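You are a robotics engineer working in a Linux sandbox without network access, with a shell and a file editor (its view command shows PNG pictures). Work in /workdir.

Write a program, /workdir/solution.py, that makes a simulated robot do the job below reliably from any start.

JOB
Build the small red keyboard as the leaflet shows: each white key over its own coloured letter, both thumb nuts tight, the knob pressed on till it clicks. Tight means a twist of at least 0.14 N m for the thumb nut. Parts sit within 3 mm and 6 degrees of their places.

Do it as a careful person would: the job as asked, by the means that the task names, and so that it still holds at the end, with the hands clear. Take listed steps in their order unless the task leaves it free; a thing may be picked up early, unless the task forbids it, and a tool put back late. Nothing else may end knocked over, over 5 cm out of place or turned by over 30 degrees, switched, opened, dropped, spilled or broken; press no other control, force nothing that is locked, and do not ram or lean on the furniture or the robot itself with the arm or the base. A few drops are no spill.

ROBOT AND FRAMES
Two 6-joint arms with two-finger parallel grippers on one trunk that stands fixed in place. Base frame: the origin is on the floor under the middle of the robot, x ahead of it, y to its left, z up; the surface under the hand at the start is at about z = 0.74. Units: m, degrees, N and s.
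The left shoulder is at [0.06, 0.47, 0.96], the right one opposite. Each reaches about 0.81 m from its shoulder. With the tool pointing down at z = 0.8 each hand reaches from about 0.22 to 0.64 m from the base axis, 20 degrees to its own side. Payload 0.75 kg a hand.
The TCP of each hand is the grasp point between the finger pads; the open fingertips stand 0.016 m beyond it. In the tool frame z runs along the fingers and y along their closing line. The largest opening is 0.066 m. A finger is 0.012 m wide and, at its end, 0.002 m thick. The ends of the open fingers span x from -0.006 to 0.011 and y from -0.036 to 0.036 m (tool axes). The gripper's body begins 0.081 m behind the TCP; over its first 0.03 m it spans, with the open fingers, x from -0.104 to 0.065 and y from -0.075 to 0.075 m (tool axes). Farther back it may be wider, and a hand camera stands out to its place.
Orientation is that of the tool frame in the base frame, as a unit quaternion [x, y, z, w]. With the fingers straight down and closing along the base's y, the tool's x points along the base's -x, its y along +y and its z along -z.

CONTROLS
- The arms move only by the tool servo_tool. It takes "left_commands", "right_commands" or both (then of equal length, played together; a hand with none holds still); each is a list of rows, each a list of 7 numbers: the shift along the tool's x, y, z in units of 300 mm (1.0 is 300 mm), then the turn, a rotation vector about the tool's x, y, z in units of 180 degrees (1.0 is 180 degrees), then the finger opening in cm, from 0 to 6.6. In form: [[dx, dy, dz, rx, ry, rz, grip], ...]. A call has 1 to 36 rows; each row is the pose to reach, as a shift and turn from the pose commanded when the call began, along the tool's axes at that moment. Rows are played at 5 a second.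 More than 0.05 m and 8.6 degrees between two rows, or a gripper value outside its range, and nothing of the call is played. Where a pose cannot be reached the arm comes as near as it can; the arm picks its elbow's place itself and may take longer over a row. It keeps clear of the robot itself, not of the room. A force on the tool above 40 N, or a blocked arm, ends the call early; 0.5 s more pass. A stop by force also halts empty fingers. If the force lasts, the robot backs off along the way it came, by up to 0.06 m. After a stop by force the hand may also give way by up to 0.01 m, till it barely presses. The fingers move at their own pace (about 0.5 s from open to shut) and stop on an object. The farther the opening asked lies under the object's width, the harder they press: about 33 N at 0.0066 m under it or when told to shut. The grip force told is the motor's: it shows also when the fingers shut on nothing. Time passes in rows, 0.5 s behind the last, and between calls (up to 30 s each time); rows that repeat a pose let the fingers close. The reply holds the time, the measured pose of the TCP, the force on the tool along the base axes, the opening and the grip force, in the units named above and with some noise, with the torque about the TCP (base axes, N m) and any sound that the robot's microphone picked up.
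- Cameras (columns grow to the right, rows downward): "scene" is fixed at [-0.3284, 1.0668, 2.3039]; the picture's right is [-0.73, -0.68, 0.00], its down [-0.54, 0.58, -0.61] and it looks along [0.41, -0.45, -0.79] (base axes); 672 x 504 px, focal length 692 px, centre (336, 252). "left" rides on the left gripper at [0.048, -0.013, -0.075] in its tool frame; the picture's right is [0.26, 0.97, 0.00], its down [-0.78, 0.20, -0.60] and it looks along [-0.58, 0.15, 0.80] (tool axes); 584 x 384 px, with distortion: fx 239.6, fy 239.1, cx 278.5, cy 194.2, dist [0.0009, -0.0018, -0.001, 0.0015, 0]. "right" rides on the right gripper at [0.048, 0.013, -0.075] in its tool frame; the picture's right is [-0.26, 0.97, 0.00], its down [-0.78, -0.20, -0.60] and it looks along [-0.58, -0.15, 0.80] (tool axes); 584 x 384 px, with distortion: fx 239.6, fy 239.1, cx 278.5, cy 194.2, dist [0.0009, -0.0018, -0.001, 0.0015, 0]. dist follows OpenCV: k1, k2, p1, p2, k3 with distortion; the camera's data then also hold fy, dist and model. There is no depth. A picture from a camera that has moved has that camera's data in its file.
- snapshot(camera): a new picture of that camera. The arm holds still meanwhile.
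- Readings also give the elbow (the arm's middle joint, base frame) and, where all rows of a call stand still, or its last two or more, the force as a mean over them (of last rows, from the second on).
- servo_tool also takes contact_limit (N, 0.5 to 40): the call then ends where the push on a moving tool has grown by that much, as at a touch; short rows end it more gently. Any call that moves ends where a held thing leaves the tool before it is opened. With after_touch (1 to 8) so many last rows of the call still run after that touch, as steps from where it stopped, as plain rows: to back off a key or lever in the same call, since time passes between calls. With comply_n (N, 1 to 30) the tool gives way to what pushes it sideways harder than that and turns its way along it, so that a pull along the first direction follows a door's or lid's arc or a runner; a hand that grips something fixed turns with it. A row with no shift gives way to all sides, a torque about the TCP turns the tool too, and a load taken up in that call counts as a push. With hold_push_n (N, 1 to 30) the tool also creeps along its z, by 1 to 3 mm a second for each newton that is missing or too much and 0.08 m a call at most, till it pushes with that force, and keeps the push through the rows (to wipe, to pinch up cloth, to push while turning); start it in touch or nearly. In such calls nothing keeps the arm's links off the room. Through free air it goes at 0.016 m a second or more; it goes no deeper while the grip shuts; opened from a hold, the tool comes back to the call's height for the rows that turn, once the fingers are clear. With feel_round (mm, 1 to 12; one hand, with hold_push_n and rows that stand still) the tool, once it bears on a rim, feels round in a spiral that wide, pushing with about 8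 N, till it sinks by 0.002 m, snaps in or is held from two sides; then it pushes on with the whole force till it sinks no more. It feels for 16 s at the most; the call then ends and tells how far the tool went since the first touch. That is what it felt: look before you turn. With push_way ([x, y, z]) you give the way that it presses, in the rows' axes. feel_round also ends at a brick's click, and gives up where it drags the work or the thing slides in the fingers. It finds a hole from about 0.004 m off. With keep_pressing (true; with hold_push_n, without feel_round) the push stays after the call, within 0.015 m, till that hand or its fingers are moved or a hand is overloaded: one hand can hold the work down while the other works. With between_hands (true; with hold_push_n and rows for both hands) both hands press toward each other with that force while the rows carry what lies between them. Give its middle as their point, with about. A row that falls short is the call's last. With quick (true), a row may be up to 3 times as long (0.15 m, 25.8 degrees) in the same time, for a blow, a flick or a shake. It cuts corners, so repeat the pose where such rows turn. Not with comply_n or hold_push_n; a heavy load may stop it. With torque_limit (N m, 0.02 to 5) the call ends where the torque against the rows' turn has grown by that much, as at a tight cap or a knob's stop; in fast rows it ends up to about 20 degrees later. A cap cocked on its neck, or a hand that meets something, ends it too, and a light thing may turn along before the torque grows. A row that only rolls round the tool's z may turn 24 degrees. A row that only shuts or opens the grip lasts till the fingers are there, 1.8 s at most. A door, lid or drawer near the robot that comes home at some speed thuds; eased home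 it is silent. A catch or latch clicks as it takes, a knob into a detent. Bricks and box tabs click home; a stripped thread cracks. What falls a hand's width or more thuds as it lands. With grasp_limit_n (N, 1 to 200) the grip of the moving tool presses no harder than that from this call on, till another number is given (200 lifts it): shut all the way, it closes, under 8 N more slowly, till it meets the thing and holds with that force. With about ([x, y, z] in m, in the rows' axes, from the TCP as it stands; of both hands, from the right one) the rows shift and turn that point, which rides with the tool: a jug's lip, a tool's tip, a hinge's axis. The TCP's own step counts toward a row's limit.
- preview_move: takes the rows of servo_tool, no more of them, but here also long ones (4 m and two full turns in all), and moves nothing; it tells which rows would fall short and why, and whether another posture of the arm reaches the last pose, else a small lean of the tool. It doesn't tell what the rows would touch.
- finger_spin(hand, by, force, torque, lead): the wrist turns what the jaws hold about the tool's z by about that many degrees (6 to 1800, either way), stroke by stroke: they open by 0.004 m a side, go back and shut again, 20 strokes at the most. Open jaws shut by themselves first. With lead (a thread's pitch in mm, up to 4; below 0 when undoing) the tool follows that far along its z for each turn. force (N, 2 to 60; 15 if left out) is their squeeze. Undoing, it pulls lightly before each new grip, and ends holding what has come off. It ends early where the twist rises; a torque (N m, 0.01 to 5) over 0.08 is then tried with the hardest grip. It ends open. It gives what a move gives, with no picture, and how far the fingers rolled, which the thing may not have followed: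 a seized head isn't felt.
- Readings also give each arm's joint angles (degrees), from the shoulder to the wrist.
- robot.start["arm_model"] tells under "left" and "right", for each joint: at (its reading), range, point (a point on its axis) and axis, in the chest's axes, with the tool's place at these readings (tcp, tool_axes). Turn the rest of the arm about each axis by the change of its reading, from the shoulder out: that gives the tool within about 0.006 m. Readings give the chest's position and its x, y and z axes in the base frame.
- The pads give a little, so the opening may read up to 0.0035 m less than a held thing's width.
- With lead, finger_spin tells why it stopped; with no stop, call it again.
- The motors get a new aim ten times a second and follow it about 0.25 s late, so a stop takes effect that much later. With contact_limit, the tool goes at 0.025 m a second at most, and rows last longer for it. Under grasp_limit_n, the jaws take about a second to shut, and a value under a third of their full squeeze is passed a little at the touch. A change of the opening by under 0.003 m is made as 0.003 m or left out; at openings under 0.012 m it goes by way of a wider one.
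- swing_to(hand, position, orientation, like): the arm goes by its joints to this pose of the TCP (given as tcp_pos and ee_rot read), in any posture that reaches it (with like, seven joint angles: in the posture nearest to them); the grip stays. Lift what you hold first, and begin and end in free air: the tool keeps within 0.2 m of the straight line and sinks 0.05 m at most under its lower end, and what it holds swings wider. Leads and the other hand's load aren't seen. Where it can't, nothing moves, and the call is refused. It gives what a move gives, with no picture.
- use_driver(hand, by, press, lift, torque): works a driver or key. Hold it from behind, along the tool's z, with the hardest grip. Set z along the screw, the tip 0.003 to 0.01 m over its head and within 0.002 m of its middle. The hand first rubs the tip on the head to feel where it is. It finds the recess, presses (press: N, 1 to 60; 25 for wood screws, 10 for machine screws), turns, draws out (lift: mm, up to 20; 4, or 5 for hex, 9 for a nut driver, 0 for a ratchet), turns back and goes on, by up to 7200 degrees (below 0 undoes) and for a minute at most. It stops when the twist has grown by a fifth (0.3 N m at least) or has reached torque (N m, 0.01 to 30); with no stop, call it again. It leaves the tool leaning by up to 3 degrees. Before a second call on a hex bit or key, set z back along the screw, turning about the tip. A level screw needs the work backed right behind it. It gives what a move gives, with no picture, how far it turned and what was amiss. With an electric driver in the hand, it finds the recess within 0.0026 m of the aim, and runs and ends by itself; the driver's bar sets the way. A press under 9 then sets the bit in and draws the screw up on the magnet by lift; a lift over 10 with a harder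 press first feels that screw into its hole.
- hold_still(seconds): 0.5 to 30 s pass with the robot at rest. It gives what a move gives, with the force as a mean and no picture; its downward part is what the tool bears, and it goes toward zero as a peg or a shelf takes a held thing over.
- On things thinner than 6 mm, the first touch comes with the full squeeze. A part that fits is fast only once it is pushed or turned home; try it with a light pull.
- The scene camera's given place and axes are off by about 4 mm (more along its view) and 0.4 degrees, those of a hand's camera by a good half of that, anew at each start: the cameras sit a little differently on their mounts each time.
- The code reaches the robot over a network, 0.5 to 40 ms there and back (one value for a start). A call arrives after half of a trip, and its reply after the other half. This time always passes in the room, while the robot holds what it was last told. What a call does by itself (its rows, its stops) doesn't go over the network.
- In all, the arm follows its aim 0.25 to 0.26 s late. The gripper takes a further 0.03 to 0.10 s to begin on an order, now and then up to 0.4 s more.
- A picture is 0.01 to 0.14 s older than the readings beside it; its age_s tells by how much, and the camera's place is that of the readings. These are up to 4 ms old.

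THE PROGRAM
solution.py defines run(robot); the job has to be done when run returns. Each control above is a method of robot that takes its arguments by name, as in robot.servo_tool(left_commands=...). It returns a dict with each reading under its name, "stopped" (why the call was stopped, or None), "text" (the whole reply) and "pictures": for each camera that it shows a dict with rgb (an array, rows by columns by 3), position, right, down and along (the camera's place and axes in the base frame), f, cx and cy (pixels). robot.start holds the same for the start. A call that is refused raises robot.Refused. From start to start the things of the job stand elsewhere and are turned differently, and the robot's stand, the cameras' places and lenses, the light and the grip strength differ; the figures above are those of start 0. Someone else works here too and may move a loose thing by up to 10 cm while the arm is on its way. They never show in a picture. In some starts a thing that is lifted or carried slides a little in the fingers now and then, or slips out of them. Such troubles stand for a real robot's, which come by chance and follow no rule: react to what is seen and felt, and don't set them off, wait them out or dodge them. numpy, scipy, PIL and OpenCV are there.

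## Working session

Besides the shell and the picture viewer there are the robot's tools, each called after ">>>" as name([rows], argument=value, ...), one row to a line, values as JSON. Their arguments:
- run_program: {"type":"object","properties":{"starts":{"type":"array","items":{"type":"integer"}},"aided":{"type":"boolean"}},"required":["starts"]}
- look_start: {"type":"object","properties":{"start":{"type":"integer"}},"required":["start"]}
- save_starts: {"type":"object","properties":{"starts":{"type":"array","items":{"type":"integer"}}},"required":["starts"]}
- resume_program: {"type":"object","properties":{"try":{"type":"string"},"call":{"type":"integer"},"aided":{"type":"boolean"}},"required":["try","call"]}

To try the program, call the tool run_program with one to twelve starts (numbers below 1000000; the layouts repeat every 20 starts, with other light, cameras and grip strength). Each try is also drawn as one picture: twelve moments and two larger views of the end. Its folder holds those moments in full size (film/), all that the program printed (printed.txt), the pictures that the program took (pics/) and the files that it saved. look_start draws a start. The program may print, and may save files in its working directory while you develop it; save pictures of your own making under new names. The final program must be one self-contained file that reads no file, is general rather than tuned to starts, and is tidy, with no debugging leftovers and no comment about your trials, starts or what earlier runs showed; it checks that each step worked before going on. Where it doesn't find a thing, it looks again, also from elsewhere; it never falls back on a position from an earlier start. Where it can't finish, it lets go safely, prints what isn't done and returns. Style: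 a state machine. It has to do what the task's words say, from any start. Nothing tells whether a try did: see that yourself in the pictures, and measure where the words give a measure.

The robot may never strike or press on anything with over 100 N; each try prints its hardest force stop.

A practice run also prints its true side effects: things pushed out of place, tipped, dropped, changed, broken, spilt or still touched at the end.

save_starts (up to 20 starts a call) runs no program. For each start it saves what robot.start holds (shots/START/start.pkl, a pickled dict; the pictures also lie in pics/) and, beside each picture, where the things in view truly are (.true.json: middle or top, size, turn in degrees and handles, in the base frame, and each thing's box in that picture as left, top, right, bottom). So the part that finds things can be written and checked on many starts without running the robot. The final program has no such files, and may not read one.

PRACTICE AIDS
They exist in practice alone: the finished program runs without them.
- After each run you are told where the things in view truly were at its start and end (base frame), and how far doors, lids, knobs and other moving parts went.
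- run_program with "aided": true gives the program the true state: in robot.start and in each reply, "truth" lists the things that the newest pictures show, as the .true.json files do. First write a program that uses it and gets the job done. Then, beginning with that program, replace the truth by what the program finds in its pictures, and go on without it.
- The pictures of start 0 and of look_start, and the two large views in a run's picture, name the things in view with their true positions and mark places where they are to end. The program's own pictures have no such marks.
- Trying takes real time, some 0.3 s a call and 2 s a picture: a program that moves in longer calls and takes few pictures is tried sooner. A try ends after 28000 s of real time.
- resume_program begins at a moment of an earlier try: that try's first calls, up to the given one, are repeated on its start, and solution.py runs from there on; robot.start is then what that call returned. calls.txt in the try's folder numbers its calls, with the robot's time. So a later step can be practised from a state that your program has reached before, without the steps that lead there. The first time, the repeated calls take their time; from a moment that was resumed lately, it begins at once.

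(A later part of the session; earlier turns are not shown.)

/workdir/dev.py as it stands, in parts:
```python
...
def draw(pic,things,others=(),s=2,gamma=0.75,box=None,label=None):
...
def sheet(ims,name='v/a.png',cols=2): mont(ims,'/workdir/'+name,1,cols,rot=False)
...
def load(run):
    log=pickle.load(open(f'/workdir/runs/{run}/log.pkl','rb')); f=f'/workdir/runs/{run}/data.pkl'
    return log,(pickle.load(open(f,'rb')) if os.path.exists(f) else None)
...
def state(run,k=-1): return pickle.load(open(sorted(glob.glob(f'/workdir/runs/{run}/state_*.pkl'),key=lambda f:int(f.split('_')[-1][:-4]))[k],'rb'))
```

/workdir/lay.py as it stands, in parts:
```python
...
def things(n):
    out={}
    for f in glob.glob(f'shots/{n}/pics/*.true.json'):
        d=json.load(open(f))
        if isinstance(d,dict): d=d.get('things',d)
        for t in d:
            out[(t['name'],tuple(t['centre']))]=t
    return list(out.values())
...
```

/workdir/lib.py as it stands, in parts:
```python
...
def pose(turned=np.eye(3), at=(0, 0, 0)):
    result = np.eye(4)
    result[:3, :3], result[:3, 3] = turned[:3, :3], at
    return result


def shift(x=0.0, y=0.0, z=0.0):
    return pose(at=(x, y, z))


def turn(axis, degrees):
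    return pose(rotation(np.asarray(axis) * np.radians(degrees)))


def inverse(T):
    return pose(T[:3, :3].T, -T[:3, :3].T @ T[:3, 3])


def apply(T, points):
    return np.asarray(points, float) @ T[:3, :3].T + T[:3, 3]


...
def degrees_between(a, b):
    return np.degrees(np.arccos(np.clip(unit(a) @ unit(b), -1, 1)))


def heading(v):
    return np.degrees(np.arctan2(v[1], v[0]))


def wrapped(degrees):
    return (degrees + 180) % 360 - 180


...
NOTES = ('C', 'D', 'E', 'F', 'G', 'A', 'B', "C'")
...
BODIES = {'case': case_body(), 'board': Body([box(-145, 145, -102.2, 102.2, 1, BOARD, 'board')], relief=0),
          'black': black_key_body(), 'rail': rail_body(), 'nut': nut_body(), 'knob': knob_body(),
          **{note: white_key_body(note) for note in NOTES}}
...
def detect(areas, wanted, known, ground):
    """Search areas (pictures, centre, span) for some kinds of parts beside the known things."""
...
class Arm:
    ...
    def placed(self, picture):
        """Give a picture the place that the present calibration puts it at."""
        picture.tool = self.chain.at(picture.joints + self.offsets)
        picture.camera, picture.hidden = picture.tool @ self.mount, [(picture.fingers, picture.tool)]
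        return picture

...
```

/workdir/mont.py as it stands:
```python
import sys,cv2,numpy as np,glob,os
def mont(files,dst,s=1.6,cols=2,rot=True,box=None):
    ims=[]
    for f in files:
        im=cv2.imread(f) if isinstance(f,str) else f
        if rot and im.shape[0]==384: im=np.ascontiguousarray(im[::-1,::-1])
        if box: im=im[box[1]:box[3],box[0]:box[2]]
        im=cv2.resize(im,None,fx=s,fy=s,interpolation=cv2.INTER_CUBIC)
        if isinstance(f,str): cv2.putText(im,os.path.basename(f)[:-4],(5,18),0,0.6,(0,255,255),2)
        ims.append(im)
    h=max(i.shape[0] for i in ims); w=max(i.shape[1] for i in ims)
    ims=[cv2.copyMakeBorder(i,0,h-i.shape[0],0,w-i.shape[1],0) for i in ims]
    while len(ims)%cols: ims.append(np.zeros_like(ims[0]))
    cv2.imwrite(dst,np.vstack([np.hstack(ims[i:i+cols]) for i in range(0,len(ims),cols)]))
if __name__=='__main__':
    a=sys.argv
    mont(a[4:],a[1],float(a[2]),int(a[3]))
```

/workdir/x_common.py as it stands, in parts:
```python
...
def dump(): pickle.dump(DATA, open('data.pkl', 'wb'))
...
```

>>> run_program(starts=[8,9,10,11,12,13,14,15,16,17,18,19], aided=true)

```text
start 8: the program ran to its end; ended at 147 s after 94 calls; force stops 0; side effects: none; picture: runs/024_start8/film.png
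truly, at the start (base frame, m): small keyboard case middle [0.37, 0.186, 0.77], turned -94.0 degrees; piano key middle [0.425, 0.536, 0.756], turned -84.0 degrees; piano key middle [0.444, -0.082, 0.756], turned -89.0 degrees; piano key middle [0.442, 0.373, 0.756], turned -84.0 degrees; piano key middle [0.473, -0.269, 0.751], turned -71.0 degrees; piano key middle [0.417, 0.618, 0.756], turned -84.0 degrees; piano key middle [0.38, 0.013, 0.756], turned -94.0 degrees; piano key middle [0.434, 0.455, 0.756], turned -84.0 degrees; wide piano key middle [0.311, -0.179, 0.755], turned 10.0 degrees; piano key middle [0.421, 0.577, 0.762], turned -84.0 degrees; piano key middle [0.429, 0.496, 0.762], turned -84.0 degrees; piano key middle [0.438, 0.414, 0.762], turned -84.0 degrees; piano key middle [0.444, -0.033, 0.762], turned -89.0 degrees; piano key middle [0.446, -0.181, 0.762], turned -89.0 degrees; key rail middle [0.302, 0.532, 0.753], turned 98.0 degrees; thumb nut middle [0.323, -0.037, 0.752], turned -178.0 degrees
truly, at the end (base frame, m): small keyboard case middle [0.37, 0.186, 0.77], turned -94.0 degrees; piano key middle [0.425, 0.536, 0.756], turned -84.0 degrees; piano key middle [0.444, -0.082, 0.756], turned -89.0 degrees; piano key middle [0.442, 0.373, 0.756], turned -84.0 degrees; piano key middle [0.473, -0.269, 0.751], turned -71.0 degrees; piano key middle [0.417, 0.618, 0.756], turned -84.0 degrees; piano key middle [0.38, 0.013, 0.756], turned -94.0 degrees; piano key middle [0.434, 0.455, 0.756], turned -84.0 degrees; wide piano key middle [0.311, -0.179, 0.755], turned 10.0 degrees; piano key middle [0.421, 0.577, 0.762], turned -84.0 degrees; piano key middle [0.429, 0.496, 0.762], turned -84.0 degrees; piano key middle [0.438, 0.414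, 0.762], turned -84.0 degrees; piano key middle [0.444, -0.033, 0.762], turned -89.0 degrees; piano key middle [0.446, -0.181, 0.762], turned -89.0 degrees; key rail middle [0.302, 0.532, 0.753], turned 98.0 degrees; thumb nut middle [0.323, -0.037, 0.752], turned -178.0 degrees
cal right 0.73 310 10
cal right 0.64 227 11
[array([ 1.96, -0.14,  0.43, -4.13,  0.06,  0.19]), array([ 1.18,  0.05, -0.33, -2.12,  0.59,  4.33])] [2. 1. 1. 1. 1. 1. 3. 2. 3. 2. 1. 4.]
saved at call 94
calls 94 real 125 cpu 11

start 9: the program ran to its end; ended at 150 s after 96 calls; force stops 0; side effects: none; picture: runs/024_start9/film.png
truly, at the start (base frame, m): small keyboard case middle [0.47, 0.335, 0.77], turned -88.0 degrees; piano key middle [0.485, 0.68, 0.756], turned -89.0 degrees; piano key middle [0.471, 0.056, 0.756], turned -92.0 degrees; piano key middle [0.487, 0.516, 0.756], turned -89.0 degrees; piano key middle [0.42, -0.113, 0.756], turned -71.0 degrees; piano key middle [0.484, 0.762, 0.756], turned -89.0 degrees; piano key middle [0.475, 0.154, 0.756], turned -92.0 degrees; piano key middle [0.486, 0.598, 0.756], turned -89.0 degrees; wide piano key middle [0.513, 0.007, 0.756], turned 91.0 degrees; piano key middle [0.485, 0.721, 0.762], turned -89.0 degrees; piano key middle [0.486, 0.639, 0.762], turned -89.0 degrees; piano key middle [0.487, 0.557, 0.762], turned -89.0 degrees; piano key middle [0.473, 0.105, 0.762], turned -92.0 degrees; piano key middle [0.467, -0.043, 0.762], turned -92.0 degrees; key rail middle [0.375, 0.694, 0.753], turned -91.0 degrees; thumb nut middle [0.401, 0.114, 0.752], turned -36.0 degrees
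truly, at the end (base frame, m): small keyboard case middle [0.47, 0.335, 0.77], turned -88.0 degrees; piano key middle [0.485, 0.68, 0.756], turned -89.0 degrees; piano key middle [0.471, 0.056, 0.756], turned -92.0 degrees; piano key middle [0.487, 0.516, 0.756], turned -89.0 degrees; piano key middle [0.42, -0.113, 0.756], turned -71.0 degrees; piano key middle [0.484, 0.762, 0.756], turned -89.0 degrees; piano key middle [0.475, 0.154, 0.756], turned -92.0 degrees; piano key middle [0.486, 0.598, 0.756], turned -89.0 degrees; wide piano key middle [0.513, 0.007, 0.756], turned 91.0 degrees; piano key middle [0.485, 0.721, 0.762], turned -89.0 degrees; piano key middle [0.486, 0.639, 0.762], turned -89.0 degrees; piano key middle [0.487, 0.557, 0.762], turned -89.0 degrees; piano key middle [0.473, 0.105, 0.762], turned -92.0 degrees; piano key middle [0.467, -0.043, 0.762], turned -92.0 degrees; key rail middle [0.375, 0.694, 0.753], turned -91.0 degrees; thumb nut middle [0.401, 0.114, 0.752], turned -36.0 degrees
cal right 0.66 241 12
[array([ 1.1 ,  0.27, -0.47, -3.78,  1.02, -3.12]), array([ 1.53, -0.01,  0.32, -3.04, -2.7 , -0.95])] [1. 2. 2. 2. 2. 2. 4. 2. 1. 2. 1. 2. 2.]
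saved at call 96
calls 96 real 127 cpu 16

start 10: the program ran to its end; ended at 145 s after 94 calls; force stops 0; side effects: none; picture: runs/024_start10/film.png
truly, at the start (base frame, m): small keyboard case middle [0.413, 0.28, 0.77], turned -90.0 degrees; piano key middle [0.413, 0.621, 0.756], turned -82.0 degrees; piano key middle [0.432, -0.007, 0.756], turned -92.0 degrees; piano key middle [0.436, 0.458, 0.756], turned -82.0 degrees; piano key middle [0.49, -0.164, 0.756], turned -98.0 degrees; piano key middle [0.402, 0.702, 0.756], turned -82.0 degrees; piano key middle [0.481, 0.094, 0.756], turned 88.0 degrees; piano key middle [0.425, 0.539, 0.756], turned -82.0 degrees; wide piano key middle [0.43, -0.056, 0.756], turned -92.0 degrees; piano key middle [0.407, 0.661, 0.762], turned -82.0 degrees; piano key middle [0.419, 0.58, 0.762], turned -82.0 degrees; piano key middle [0.43, 0.499, 0.762], turned -82.0 degrees; piano key middle [0.317, -0.097, 0.762], turned 29.0 degrees; piano key middle [0.429, -0.105, 0.762], turned -92.0 degrees; key rail middle [0.309, 0.564, 0.753], turned -82.0 degrees; thumb nut middle [0.304, 0.054, 0.752], turned -98.0 degrees
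truly, at the end (base frame, m): small keyboard case middle [0.413, 0.28, 0.77], turned -90.0 degrees; piano key middle [0.413, 0.621, 0.756], turned -82.0 degrees; piano key middle [0.432, -0.007, 0.756], turned -92.0 degrees; piano key middle [0.436, 0.458, 0.756], turned -82.0 degrees; piano key middle [0.49, -0.164, 0.756], turned -98.0 degrees; piano key middle [0.402, 0.702, 0.756], turned -82.0 degrees; piano key middle [0.481, 0.094, 0.756], turned 88.0 degrees; piano key middle [0.425, 0.539, 0.756], turned -82.0 degrees; wide piano key middle [0.43, -0.056, 0.756], turned -92.0 degrees; piano key middle [0.407, 0.661, 0.762], turned -82.0 degrees; piano key middle [0.419, 0.58, 0.762], turned -82.0 degrees; piano key middle [0.43, 0.499, 0.762], turned -82.0 degrees; piano key middle [0.317, -0.097, 0.762], turned 29.0 degrees; piano key middle [0.429, -0.105, 0.762], turned -92.0 degrees; key rail middle [0.309, 0.564, 0.753], turned -82.0 degrees; thumb nut middle [0.304, 0.054, 0.752], turned -98.0 degrees
[array([-1.52, -0.5 ,  0.51,  5.34, -1.62,  1.72]), array([-0.47,  0.1 ,  0.35, -0.5 ,  1.  ,  2.45])] [1. 2. 1. 1. 1. 2. 3. 2. 1. 2. 2. 1. 3. 2.]
saved at call 94
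calls 94 real 117 cpu 10

start 11: the program ran to its end; ended at 143 s after 94 calls; force stops 0; side effects: none; picture: runs/024_start11/film.png
truly, at the start (base frame, m): small keyboard case middle [0.419, 0.27, 0.77], turned -91.0 degrees; piano key middle [0.412, 0.606, 0.756], turned -95.0 degrees; piano key middle [0.428, 0.01, 0.756], turned -90.0 degrees; piano key middle [0.399, 0.443, 0.756], turned -95.0 degrees; piano key middle [0.354, -0.17, 0.755], turned 118.0 degrees; piano key middle [0.419, 0.688, 0.756], turned -95.0 degrees; piano key middle [0.428, 0.108, 0.756], turned -90.0 degrees; piano key middle [0.405, 0.525, 0.756], turned -95.0 degrees; wide piano key middle [0.428, -0.04, 0.756], turned -90.0 degrees; piano key middle [0.415, 0.647, 0.762], turned -95.0 degrees; piano key middle [0.441, 0.568, 0.762], turned -93.0 degrees; piano key middle [0.402, 0.484, 0.762], turned -95.0 degrees; piano key middle [0.491, 0.068, 0.762], turned -96.0 degrees; piano key middle [0.466, -0.101, 0.762], turned -91.0 degrees; key rail middle [0.298, 0.574, 0.753], turned -95.0 degrees; thumb nut middle [0.407, 0.06, 0.752], turned -9.0 degrees
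truly, at the end (base frame, m): small keyboard case middle [0.419, 0.27, 0.77], turned -91.0 degrees; piano key middle [0.412, 0.606, 0.756], turned -95.0 degrees; piano key middle [0.428, 0.01, 0.756], turned -90.0 degrees; piano key middle [0.399, 0.443, 0.756], turned -95.0 degrees; piano key middle [0.354, -0.17, 0.755], turned 118.0 degrees; piano key middle [0.419, 0.688, 0.756], turned -95.0 degrees; piano key middle [0.428, 0.108, 0.756], turned -90.0 degrees; piano key middle [0.405, 0.525, 0.756], turned -95.0 degrees; wide piano key middle [0.428, -0.04, 0.756], turned -90.0 degrees; piano key middle [0.415, 0.647, 0.762], turned -95.0 degrees; piano key middle [0.441, 0.568, 0.762], turned -93.0 degrees; piano key middle [0.402, 0.484, 0.762], turned -95.0 degrees; piano key middle [0.491, 0.068, 0.762], turned -96.0 degrees; piano key middle [0.466, -0.101, 0.762], turned -91.0 degrees; key rail middle [0.298, 0.574, 0.753], turned -95.0 degrees; thumb nut middle [0.407, 0.06, 0.752], turned -9.0 degrees
[array([ 0.26, -0.24,  0.26,  1.93, -2.31,  2.15]), array([-1.31, -0.41,  0.32,  2.15,  1.77,  1.65])] [1. 2. 2. 1. 1. 2. 3. 2. 1. 2. 2. 1. 2. 1.]
saved at call 94
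calls 94 real 120 cpu 10

start 12: the program ran to its end; ended at 149 s after 93 calls; force stops 0; side effects: none; picture: runs/024_start12/film.png
truly, at the start (base frame, m): small keyboard case middle [0.41, 0.29, 0.77], turned -91.0 degrees; piano key middle [0.428, 0.616, 0.756], turned -90.0 degrees; piano key middle [0.429, 0.01, 0.756], turned -89.0 degrees; piano key middle [0.428, 0.452, 0.756], turned -90.0 degrees; piano key middle [0.491, -0.16, 0.756], turned -112.0 degrees; piano key middle [0.421, 0.736, 0.755], turned 43.0 degrees; piano key middle [0.459, 0.111, 0.756], turned 105.0 degrees; piano key middle [0.428, 0.534, 0.756], turned -90.0 degrees; wide piano key middle [0.429, -0.04, 0.756], turned -89.0 degrees; piano key middle [0.428, 0.657, 0.762], turned -90.0 degrees; piano key middle [0.479, 0.568, 0.762], turned 96.0 degrees; piano key middle [0.428, 0.493, 0.762], turned -90.0 degrees; piano key middle [0.493, 0.052, 0.762], turned 104.0 degrees; piano key middle [0.482, -0.092, 0.762], turned -101.0 degrees; key rail middle [0.318, 0.727, 0.753], turned 91.0 degrees; thumb nut middle [0.294, -0.026, 0.75], turned 92.0 degrees
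truly, at the end (base frame, m): small keyboard case middle [0.41, 0.29, 0.77], turned -91.0 degrees; piano key middle [0.428, 0.616, 0.756], turned -90.0 degrees; piano key middle [0.429, 0.01, 0.756], turned -89.0 degrees; piano key middle [0.428, 0.452, 0.756], turned -90.0 degrees; piano key middle [0.491, -0.16, 0.756], turned -112.0 degrees; piano key middle [0.421, 0.736, 0.755], turned 43.0 degrees; piano key middle [0.459, 0.111, 0.756], turned 105.0 degrees; piano key middle [0.428, 0.534, 0.756], turned -90.0 degrees; wide piano key middle [0.429, -0.04, 0.756], turned -89.0 degrees; piano key middle [0.428, 0.657, 0.762], turned -90.0 degrees; piano key middle [0.479, 0.568, 0.762], turned 96.0 degrees; piano key middle [0.428, 0.493, 0.762], turned -90.0 degrees; piano key middle [0.493, 0.052, 0.762], turned 104.0 degrees; piano key middle [0.482, -0.092, 0.762], turned -101.0 degrees; key rail middle [0.318, 0.727, 0.753], turned 91.0 degrees; thumb nut middle [0.389, -0.096, 0.752], turned -81.0 degrees
cal right 0.72 264 10
cal right None 11
[array([ 1.39,  0.05, -0.21, -1.72, -0.12,  3.14]), array([-0.89, -0.18, -0.15,  2.45,  1.81,  2.17])] [2. 1. 2. 1. 1. 2. 4. 3. 1. 1. 1. 1.]
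saved at call 93
calls 93 real 131 cpu 16

start 13: the program ran to its end; ended at 146 s after 92 calls; force stops 0; side effects: none; picture: runs/024_start13/film.png
truly, at the start (base frame, m): small keyboard case middle [0.463, 0.23, 0.77], turned -90.0 degrees; piano key middle [0.492, 0.579, 0.756], turned -90.0 degrees; piano key middle [0.467, -0.042, 0.756], turned -93.0 degrees; piano key middle [0.483, 0.391, 0.756], turned 89.0 degrees; piano key middle [0.513, -0.205, 0.756], turned 77.0 degrees; piano key middle [0.492, 0.661, 0.756], turned -90.0 degrees; piano key middle [0.472, 0.056, 0.756], turned -93.0 degrees; piano key middle [0.492, 0.497, 0.756], turned -90.0 degrees; wide piano key middle [0.465, -0.091, 0.756], turned -93.0 degrees; piano key middle [0.492, 0.62, 0.762], turned -90.0 degrees; piano key middle [0.492, 0.538, 0.762], turned -90.0 degrees; piano key middle [0.491, 0.456, 0.762], turned -90.0 degrees; piano key middle [0.403, 0.002, 0.762], turned 87.0 degrees; piano key middle [0.463, -0.14, 0.762], turned -93.0 degrees; key rail middle [0.381, 0.538, 0.753], turned -90.0 degrees; thumb nut middle [0.352, -0.027, 0.752], turned 0.0 degrees
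truly, at the end (base frame, m): small keyboard case middle [0.463, 0.23, 0.77], turned -90.0 degrees; piano key middle [0.492, 0.579, 0.756], turned -90.0 degrees; piano key middle [0.467, -0.042, 0.756], turned -93.0 degrees; piano key middle [0.483, 0.391, 0.756], turned 89.0 degrees; piano key middle [0.513, -0.205, 0.756], turned 77.0 degrees; piano key middle [0.492, 0.661, 0.756], turned -90.0 degrees; piano key middle [0.472, 0.056, 0.756], turned -93.0 degrees; piano key middle [0.492, 0.497, 0.756], turned -90.0 degrees; wide piano key middle [0.465, -0.091, 0.756], turned -93.0 degrees; piano key middle [0.492, 0.62, 0.762], turned -90.0 degrees; piano key middle [0.492, 0.538, 0.762], turned -90.0 degrees; piano key middle [0.491, 0.456, 0.762], turned -90.0 degrees; piano key middle [0.403, 0.002, 0.762], turned 87.0 degrees; piano key middle [0.463, -0.14, 0.762], turned -93.0 degrees; key rail middle [0.381, 0.538, 0.753], turned -90.0 degrees; thumb nut middle [0.352, -0.027, 0.752], turned 0.0 degrees
cal right 0.74 311 10
[array([ 1.41,  0.21, -0.2 , -4.3 , -1.76,  1.03]), array([ 0.68,  0.44, -0.31, -1.18, -1.95,  0.06])] [2. 2. 1. 2. 2. 3. 3. 2. 2. 2. 2. 1. 2.]
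saved at call 92
calls 92 real 125 cpu 18

start 14: the program ran to its end; ended at 149 s after 94 calls; force stops 0; side effects: none; picture: runs/024_start14/film.png
truly, at the start (base frame, m): small keyboard case middle [0.413, 0.28, 0.77], turned -90.0 degrees; piano key middle [0.425, 0.653, 0.756], turned -89.0 degrees; piano key middle [0.397, -0.01, 0.756], turned 109.0 degrees; piano key middle [0.427, 0.489, 0.756], turned -89.0 degrees; piano key middle [0.438, -0.152, 0.756], turned -80.0 degrees; piano key middle [0.444, 0.728, 0.756], turned -92.0 degrees; piano key middle [0.287, 0.027, 0.756], turned 1.0 degrees; piano key middle [0.426, 0.571, 0.756], turned -89.0 degrees; wide piano key middle [0.42, -0.055, 0.756], turned -80.0 degrees; piano key middle [0.425, 0.694, 0.762], turned -89.0 degrees; piano key middle [0.426, 0.612, 0.762], turned -89.0 degrees; piano key middle [0.427, 0.53, 0.762], turned -89.0 degrees; piano key middle [0.402, 0.042, 0.762], turned -80.0 degrees; piano key middle [0.48, -0.096, 0.762], turned -61.0 degrees; key rail middle [0.315, 0.611, 0.753], turned -89.0 degrees; thumb nut middle [0.289, 0.135, 0.746], turned -74.0 degrees
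truly, at the end (base frame, m): small keyboard case middle [0.413, 0.28, 0.77], turned -90.0 degrees; piano key middle [0.425, 0.653, 0.756], turned -89.0 degrees; piano key middle [0.397, -0.01, 0.756], turned 109.0 degrees; piano key middle [0.427, 0.489, 0.756], turned -89.0 degrees; piano key middle [0.438, -0.152, 0.756], turned -80.0 degrees; piano key middle [0.444, 0.728, 0.756], turned -92.0 degrees; piano key middle [0.426, 0.571, 0.756], turned -89.0 degrees; wide piano key middle [0.42, -0.055, 0.756], turned -80.0 degrees; piano key middle [0.425, 0.694, 0.762], turned -89.0 degrees; piano key middle [0.426, 0.612, 0.762], turned -89.0 degrees; piano key middle [0.427, 0.53, 0.762], turned -89.0 degrees; piano key middle [0.402, 0.042, 0.762], turned -80.0 degrees; piano key middle [0.48, -0.096, 0.762], turned -61.0 degrees; key rail middle [0.315, 0.611, 0.753], turned -89.0 degrees; thumb nut middle [0.289, 0.135, 0.746], turned -74.0 degrees; thumb nut middle [0.365, -0.112, 0.752], turned 85.0 degrees
[array([-0.74, -0.39,  0.62, -0.06,  0.07, -2.32]), array([ 0.32,  0.23, -0.14,  1.26, -2.25, -1.91])] [1. 1. 1. 1. 1. 1. 2. 1. 1. 1. 1. 1. 2. 1.]
saved at call 94
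calls 94 real 171 cpu 17

start 15: the program ran to its end; ended at 140 s after 94 calls; force stops 0; side effects: none; picture: runs/024_start15/film.png
truly, at the start (base frame, m): small keyboard case middle [0.45, 0.228, 0.77], turned -89.0 degrees; piano key middle [0.475, 0.561, 0.756], turned -87.0 degrees; piano key middle [0.361, -0.212, 0.756], turned -10.0 degrees; piano key middle [0.482, 0.398, 0.756], turned -87.0 degrees; piano key middle [0.476, -0.192, 0.756], turned -91.0 degrees; piano key middle [0.471, 0.643, 0.756], turned -87.0 degrees; piano key middle [0.481, 0.054, 0.756], turned -91.0 degrees; piano key middle [0.478, 0.479, 0.756], turned -87.0 degrees; wide piano key middle [0.356, 0.001, 0.756], turned 178.0 degrees; piano key middle [0.452, 0.6, 0.762], turned 93.0 degrees; piano key middle [0.477, 0.52, 0.762], turned -87.0 degrees; piano key middle [0.48, 0.439, 0.762], turned -87.0 degrees; piano key middle [0.48, 0.005, 0.762], turned -91.0 degrees; piano key middle [0.477, -0.143, 0.762], turned -91.0 degrees; key rail middle [0.348, 0.591, 0.753], turned 99.0 degrees; thumb nut middle [0.42, -0.043, 0.752], turned -88.0 degrees
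truly, at the end (base frame, m): small keyboard case middle [0.45, 0.228, 0.77], turned -89.0 degrees; piano key middle [0.475, 0.561, 0.756], turned -87.0 degrees; piano key middle [0.361, -0.212, 0.756], turned -10.0 degrees; piano key middle [0.482, 0.398, 0.756], turned -87.0 degrees; piano key middle [0.476, -0.192, 0.756], turned -91.0 degrees; piano key middle [0.471, 0.643, 0.756], turned -87.0 degrees; piano key middle [0.481, 0.054, 0.756], turned -91.0 degrees; piano key middle [0.478, 0.479, 0.756], turned -87.0 degrees; wide piano key middle [0.356, 0.001, 0.756], turned 178.0 degrees; piano key middle [0.452, 0.6, 0.762], turned 93.0 degrees; piano key middle [0.477, 0.52, 0.762], turned -87.0 degrees; piano key middle [0.48, 0.439, 0.762], turned -87.0 degrees; piano key middle [0.48, 0.005, 0.762], turned -91.0 degrees; piano key middle [0.477, -0.143, 0.762], turned -91.0 degrees; key rail middle [0.348, 0.591, 0.753], turned 99.0 degrees; thumb nut middle [0.42, -0.043, 0.752], turned -88.0 degrees
cal left 0.68 472 5
[array([-0.64, -0.4 ,  0.57,  1.96,  0.95, -1.62]), array([ 0.79,  0.04, -0.09, -0.91,  0.26,  1.62])] [3. 1. 2. 2. 2. 3. 4. 2. 1. 1. 1. 1. 1.]
saved at call 94
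calls 94 real 120 cpu 10

start 16: the program ran to its end; ended at 138 s after 92 calls; force stops 0; side effects: none; picture: runs/024_start16/film.png
truly, at the start (base frame, m): small keyboard case middle [0.43, 0.284, 0.77], turned -87.0 degrees; piano key middle [0.476, 0.623, 0.756], turned -92.0 degrees; piano key middle [0.469, 0.013, 0.756], turned -89.0 degrees; piano key middle [0.469, 0.459, 0.756], turned -92.0 degrees; piano key middle [0.455, -0.16, 0.756], turned 64.0 degrees; piano key middle [0.469, 0.736, 0.755], turned 69.0 degrees; piano key middle [0.467, 0.112, 0.756], turned -89.0 degrees; piano key middle [0.472, 0.541, 0.756], turned -92.0 degrees; wide piano key middle [0.47, -0.036, 0.756], turned -89.0 degrees; piano key middle [0.477, 0.664, 0.762], turned -92.0 degrees; piano key middle [0.474, 0.582, 0.762], turned -92.0 degrees; piano key middle [0.471, 0.5, 0.762], turned -92.0 degrees; piano key middle [0.527, 0.06, 0.762], turned -101.0 degrees; piano key middle [0.472, -0.085, 0.762], turned -89.0 degrees; key rail middle [0.352, 0.643, 0.753], turned -90.0 degrees; thumb nut middle [0.369, 0.12, 0.752], turned -71.0 degrees
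truly, at the end (base frame, m): small keyboard case middle [0.43, 0.284, 0.77], turned -87.0 degrees; piano key middle [0.476, 0.623, 0.756], turned -92.0 degrees; piano key middle [0.469, 0.013, 0.756], turned -89.0 degrees; piano key middle [0.469, 0.459, 0.756], turned -92.0 degrees; piano key middle [0.455, -0.16, 0.756], turned 64.0 degrees; piano key middle [0.469, 0.736, 0.755], turned 69.0 degrees; piano key middle [0.467, 0.112, 0.756], turned -89.0 degrees; piano key middle [0.472, 0.541, 0.756], turned -92.0 degrees; wide piano key middle [0.47, -0.036, 0.756], turned -89.0 degrees; piano key middle [0.477, 0.664, 0.762], turned -92.0 degrees; piano key middle [0.474, 0.582, 0.762], turned -92.0 degrees; piano key middle [0.471, 0.5, 0.762], turned -92.0 degrees; piano key middle [0.527, 0.06, 0.762], turned -101.0 degrees; piano key middle [0.472, -0.085, 0.762], turned -89.0 degrees; key rail middle [0.352, 0.643, 0.753], turned -90.0 degrees; thumb nut middle [0.369, 0.12, 0.752], turned -71.0 degrees
[array([ 1.77,  0.16, -0.23, -4.72,  1.23, -4.25]), array([-0.7 , -0.06, -0.89,  3.08,  2.1 , -1.33])] [1. 1. 1. 2. 1. 2. 2. 3. 2. 2. 2. 2. 2. 2.]
saved at call 92
calls 92 real 150 cpu 11

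start 17: the program ran to its end; ended at 144 s after 96 calls; force stops 0; side effects: none; picture: runs/024_start17/film.png
truly, at the start (base frame, m): small keyboard case middle [0.357, 0.331, 0.77], turned -88.0 degrees; piano key middle [0.389, 0.668, 0.756], turned -94.0 degrees; piano key middle [0.379, 0.03, 0.756], turned -87.0 degrees; piano key middle [0.379, 0.504, 0.756], turned -94.0 degrees; piano key middle [0.376, -0.109, 0.756], turned -136.0 degrees; piano key middle [0.394, 0.75, 0.756], turned -94.0 degrees; piano key middle [0.375, 0.128, 0.756], turned -87.0 degrees; piano key middle [0.384, 0.586, 0.756], turned -94.0 degrees; wide piano key middle [0.382, -0.019, 0.756], turned -87.0 degrees; piano key middle [0.392, 0.709, 0.762], turned -94.0 degrees; piano key middle [0.387, 0.627, 0.762], turned -94.0 degrees; piano key middle [0.382, 0.545, 0.762], turned -94.0 degrees; piano key middle [0.403, 0.087, 0.762], turned -83.0 degrees; piano key middle [0.286, 0.011, 0.762], turned 12.0 degrees; key rail middle [0.276, 0.634, 0.753], turned -94.0 degrees; thumb nut middle [0.292, -0.087, 0.752], turned -94.0 degrees
truly, at the end (base frame, m): small keyboard case middle [0.357, 0.331, 0.77], turned -88.0 degrees; piano key middle [0.389, 0.668, 0.756], turned -94.0 degrees; piano key middle [0.379, 0.03, 0.756], turned -87.0 degrees; piano key middle [0.379, 0.504, 0.756], turned -94.0 degrees; piano key middle [0.376, -0.109, 0.756], turned -136.0 degrees; piano key middle [0.394, 0.75, 0.756], turned -94.0 degrees; piano key middle [0.375, 0.128, 0.756], turned -87.0 degrees; piano key middle [0.384, 0.586, 0.756], turned -94.0 degrees; wide piano key middle [0.382, -0.019, 0.756], turned -87.0 degrees; piano key middle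 [0.392, 0.709, 0.762], turned -94.0 degrees; piano key middle [0.387, 0.627, 0.762], turned -94.0 degrees; piano key middle [0.382, 0.545, 0.762], turned -94.0 degrees; piano key middle [0.403, 0.087, 0.762], turned -83.0 degrees; piano key middle [0.286, 0.011, 0.762], turned 12.0 degrees; key rail middle [0.276, 0.634, 0.753], turned -94.0 degrees; thumb nut middle [0.292, -0.087, 0.752], turned -94.0 degrees
[array([-0.25, -0.23,  0.08,  1.39, -0.65, -1.47]), array([-0.86, -0.44,  0.08,  1.9 ,  1.13, -1.01])] [5. 2. 1. 2. 1. 1. 2. 2. 1. 2. 1. 3. 2. 2.]
saved at call 96
calls 96 real 116 cpu 10

start 18: the program ran to its end; ended at 147 s after 95 calls; force stops 0; side effects: none; picture: runs/024_start18/film.png
truly, at the start (base frame, m): small keyboard case middle [0.462, 0.185, 0.77], turned -94.0 degrees; piano key middle [0.473, 0.545, 0.756], turned -91.0 degrees; piano key middle [0.476, -0.098, 0.756], turned -97.0 degrees; piano key middle [0.47, 0.381, 0.756], turned -91.0 degrees; piano key middle [0.394, -0.254, 0.756], turned -79.0 degrees; piano key middle [0.475, 0.627, 0.756], turned -91.0 degrees; piano key middle [0.523, -0.005, 0.756], turned -106.0 degrees; piano key middle [0.472, 0.463, 0.756], turned -91.0 degrees; wide piano key middle [0.47, -0.147, 0.756], turned -97.0 degrees; piano key middle [0.474, 0.586, 0.762], turned -91.0 degrees; piano key middle [0.472, 0.504, 0.762], turned -91.0 degrees; piano key middle [0.471, 0.422, 0.762], turned -91.0 degrees; piano key middle [0.359, -0.059, 0.762], turned -11.0 degrees; piano key middle [0.465, -0.196, 0.762], turned -97.0 degrees; key rail middle [0.36, 0.547, 0.753], turned -87.0 degrees; thumb nut middle [0.37, -0.136, 0.752], turned -111.0 degrees
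truly, at the end (base frame, m): small keyboard case middle [0.462, 0.185, 0.77], turned -94.0 degrees; piano key middle [0.473, 0.545, 0.756], turned -91.0 degrees; piano key middle [0.476, -0.098, 0.756], turned -97.0 degrees; piano key middle [0.47, 0.381, 0.756], turned -91.0 degrees; piano key middle [0.394, -0.254, 0.756], turned -79.0 degrees; piano key middle [0.475, 0.627, 0.756], turned -91.0 degrees; piano key middle [0.523, -0.005, 0.756], turned -106.0 degrees; piano key middle [0.472, 0.463, 0.756], turned -91.0 degrees; wide piano key middle [0.47, -0.147, 0.756], turned -97.0 degrees; piano key middle [0.474, 0.586, 0.762], turned -91.0 degrees; piano key middle [0.472, 0.504, 0.762], turned -91.0 degrees; piano key middle [0.471, 0.422, 0.762], turned -91.0 degrees; piano key middle [0.359, -0.059, 0.762], turned -11.0 degrees; piano key middle [0.465, -0.196, 0.762], turned -97.0 degrees; key rail middle [0.36, 0.547, 0.753], turned -87.0 degrees; thumb nut middle [0.37, -0.136, 0.752], turned -111.0 degrees
[array([-0.46,  0.24, -0.61,  0.53,  2.45,  1.34]), array([ 0.43, -0.26,  0.13, -0.17, -0.64, -1.17])] [2. 2. 2. 4. 1. 3. 4. 2. 3. 2. 2. 2. 1. 3.]
saved at call 95
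calls 95 real 159 cpu 12

start 19: the program ran to its end; ended at 142 s after 93 calls; force stops 0; side effects: none; picture: runs/024_start19/film.png
truly, at the start (base frame, m): small keyboard case middle [0.411, 0.279, 0.77], turned -92.0 degrees; piano key middle [0.42, 0.615, 0.756], turned -90.0 degrees; piano key middle [0.416, 0.003, 0.756], turned -96.0 degrees; piano key middle [0.42, 0.451, 0.756], turned -90.0 degrees; piano key middle [0.337, -0.162, 0.756], turned -100.0 degrees; piano key middle [0.413, 0.737, 0.755], turned 38.0 degrees; piano key middle [0.426, 0.101, 0.756], turned -96.0 degrees; piano key middle [0.42, 0.533, 0.756], turned -90.0 degrees; wide piano key middle [0.448, -0.048, 0.756], turned 90.0 degrees; piano key middle [0.42, 0.656, 0.762], turned -90.0 degrees; piano key middle [0.42, 0.574, 0.762], turned -90.0 degrees; piano key middle [0.42, 0.492, 0.762], turned -90.0 degrees; piano key middle [0.421, 0.052, 0.762], turned -96.0 degrees; piano key middle [0.472, -0.158, 0.762], turned -116.0 degrees; key rail middle [0.309, 0.574, 0.753], turned -90.0 degrees; thumb nut middle [0.307, 0.022, 0.752], turned -150.0 degrees
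truly, at the end (base frame, m): small keyboard case middle [0.411, 0.279, 0.77], turned -92.0 degrees; piano key middle [0.42, 0.615, 0.756], turned -90.0 degrees; piano key middle [0.416, 0.003, 0.756], turned -96.0 degrees; piano key middle [0.42, 0.451, 0.756], turned -90.0 degrees; piano key middle [0.337, -0.162, 0.756], turned -100.0 degrees; piano key middle [0.413, 0.737, 0.755], turned 38.0 degrees; piano key middle [0.426, 0.101, 0.756], turned -96.0 degrees; piano key middle [0.42, 0.533, 0.756], turned -90.0 degrees; wide piano key middle [0.448, -0.048, 0.756], turned 90.0 degrees; piano key middle [0.42, 0.656, 0.762], turned -90.0 degrees; piano key middle [0.42, 0.574, 0.762], turned -90.0 degrees; piano key middle [0.42, 0.492, 0.762], turned -90.0 degrees; piano key middle [0.421, 0.052, 0.762], turned -96.0 degrees; piano key middle [0.472, -0.158, 0.762], turned -116.0 degrees; key rail middle [0.309, 0.574, 0.753], turned -90.0 degrees; thumb nut middle [0.307, 0.022, 0.752], turned -150.0 degrees
[array([-1.16, -0.26,  0.19,  3.08, -0.14, -1.38]), array([-0.62, -0.23, -0.05,  2.05,  0.36,  0.45])] [3. 2. 2. 2. 1. 1. 3. 1. 1. 1. 2. 1. 2. 1.]
saved at call 93
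calls 93 real 153 cpu 11
```

```bash
cd /workdir; cat > t_det.py <<'E'
from dev import *
import lib,lay
lib.log=lambda *a: print('    ',*a) if len(a[-1]) and a[-1][0]>.42 else None
KIT=list(NOTES)+['black']*5+['rail','nut','nut','knob']
def check(n,case,found,verbose=True):
    tr=lay.things(n%20); c=[t for t in tr if 'case' in t['name']][0]; G=shift(c['centre'][0]*1000,c['centre'][1]*1000,740)@turn(Z,c['yaw'])@inverse(case); out=[]
    for th in found:
        m=apply(G,th.middle); t=min(tr,key=lambda t:np.linalg.norm(np.array(t['centre'])*1000-m)); e=m-np.array(t['centre'])*1000
        dy=wrapped(heading((G@th.pose)[:3,0])-t['yaw']) if th.kind not in('nut','knob','rail') else 0
        out.append('%s %.0f/%.0f'%(th.kind[:2],100*getattr(th,'score',0),100*getattr(th,'next',0))+(' E%.0f'%np.linalg.norm(e) if 4<np.linalg.norm(e)<20 else '')+(' YAW%.0f'%dy if abs(dy)>3 else '')+(' t%.0f'%degrees_between(th.pose[:3,2],Z) if th.pose[2,2]<.997 else ''))
    print(n,len(found),'|'.join(out))
def data(n):
    s=state(f'024_start{n}'); B=s['B']; A=s['P']+s['C'][9:]+s['E']
    for p in A+s['C']: p.arm.placed(p)
    return s,B,A
if __name__=='__main__':
  for n in map(int,sys.argv[1:]):
    s,B,A=data(n); t=time.time()
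    found=detect([([p for p in A if p.arm is arm],apply(B.case.pose,(x,0,0)),220) for arm,x in zip(B.arms,(-320,320))],KIT,[B.case],lambda p:746); print('%.0fs'%(time.time()-t),end=' '); check(n,B.case.pose,found)
    pickle.dump([(t.kind,t.pose) for t in found],open(f'/tmp/found{n}.pkl','wb'))
E
export OMP_NUM_THREADS=1 OPENBLAS_NUM_THREADS=1; (python t_det.py 8 9 10 11 12 13 > /tmp/a.txt 2>&1 & sleep 1; python t_det.py 14 15 16 17 18 19 > /tmp/b.txt 2>&1; wait); cat /tmp/a.txt /tmp/b.txt
```

```text
48s 8 15 E 85/51|B 78/28|C 75/38|G 74/49|D 66/43 E8|C' 63/33 E6 t19|ra 64/0|nu 79/0|nu 55/0 E5|kn 49/0|bl 68/48|bl 55/48|bl 55/39|bl 54/38 E5|bl 47/41 YAW82
27s 9 17 E 85/51|B 78/30|C 76/43|G 76/53 E5|F 75/29 t7|A 72/47|D 59/41|C' 53/27 E4|ra 72/0|nu 57/0|nu 41/0|kn 59/0|bl 61/46|bl 56/48 t14|bl 51/44 E7 YAW-4 t9|bl 48/47|bl 46/38
     False rail rest [0.42 0.57 0.74 1.   0.48]
34s 10 16 E 84/50|B 80/31|F 79/33|G 76/48|C 71/42|C' 70/39|D 68/44|ra 58/0|nu 69/0|nu 55/0|kn 64/0|bl 60/43|bl 55/50 YAW180|bl 54/43|bl 47/45|bl 45/38
     False rail rest [0.47 0.64 0.74 1.   0.44]
27s 11 17 E 82/57|B 82/30|F 80/27|G 76/52|A 74/48|C 74/40|D 71/44|C' 70/38|ra 59/0 E17 t17|nu 75/0|nu 70/0|kn 70/0|bl 70/62|bl 67/50 t8|bl 66/48|bl 60/46|bl 42/41 E4 YAW-179 t6
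     False black rest [0.43 0.6  0.71 1.   0.65]
27s 12 17 E 83/56|B 82/29|F 80/32|G 77/51|C 73/45|C' 67/39|A 51/36|D 44/37|ra 69/0|nu 47/0|nu 46/0|kn 54/0|bl 57/47|bl 54/40|bl 54/53 YAW-90|bl 51/50 YAW-90|bl 45/18 E9 YAW-179 t8
     True black rest [0.48 0.58 0.83 1.   0.58]
40s 13 16 F 80/29 E5|E 79/46|C 78/43|A 77/50|C' 77/43|D 76/47|G 75/50|ra 76/0|nu 72/0|nu 51/0|kn 54/0|bl 65/32 t5|bl 55/50 E10 YAW179 t7|bl 50/38|bl 44/44 E9|bl 52/48 YAW-8 t158
33s 14 16 B 85/29|E 83/49|F 82/31|A 79/50|C 78/41 t5|G 74/55|C' 72/41|D 72/50|ra 49/0 E12 t5|nu 64/0|nu 60/0|kn 74/0|bl 68/55|bl 55/45|bl 47/43 E8|bl 40/27 E9 YAW-179
     False black rest [0.47 0.65 0.73 1.   0.48]
31s 15 17 E 85/53|B 82/31|G 78/56|F 76/26 E5|C' 75/34|D 74/51|C 72/44|A 63/44|ra 70/0|nu 57/0|nu 51/0|kn 67/0|bl 70/56|bl 62/45|bl 54/40|bl 52/45|bl 52/49 E9
     False black rest [0.44 0.67 0.65 1.   0.61]
37s 16 17 D 82/49|E 79/50|B 75/25|C 74/50|G 70/48 E4 t6|F 68/27|A 51/38|ra 75/0|nu 49/0 E4|kn 59/0|bl 65/41|bl 64/42|bl 60/43|bl 59/36|bl 54/41 E5|C' 49/0 YAW180 t180|nu 52/0 t96
38s 17 17 E 82/51|B 77/34|C' 73/34 E6|G 70/45 E4|C 70/46|F 66/25 E8|A 48/50 YAW-86 t5|D 44/34|ra 73/0|nu 79/0 E4|nu 66/0|kn 49/0|bl 66/47|bl 65/56|bl 63/48 E4 t7|bl 56/48 t5|bl 46/44 YAW-32 t165
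33s 18 16 E 83/53|B 76/26|A 74/50|D 74/49|C' 72/43|C 70/39|G 70/45|F 67/26|ra 51/0 E7 t23|nu 77/0|kn 64/0 t15|bl 69/56|bl 59/54|bl 58/40|bl 58/50|bl 49/48 E9 YAW8 t20
35s 19 16 E 85/54|F 84/32|A 80/52|G 79/52|C 73/40|D 57/40 E6|C' 41/34 E4|ra 65/0|nu 82/0|nu 67/0|kn 68/0|bl 63/50|bl 61/46|bl 49/35|bl 47/39|bl 45/34
```

```bash
cd /workdir; cat > t_v.py <<'E'
from t_det import *
n=int(sys.argv[1]); s,B,A=data(n); F=[(BODIES[k],T) for k,T in pickle.load(open(f'/tmp/found{n}.pkl','rb'))]
sheet([draw(A[int(i)],F,[(B.case.body,B.case.pose)],s=1.7,label=i) for i in sys.argv[2:]])
E
python t_v.py 19 6 7 8 11
```

```text
(no output)
```

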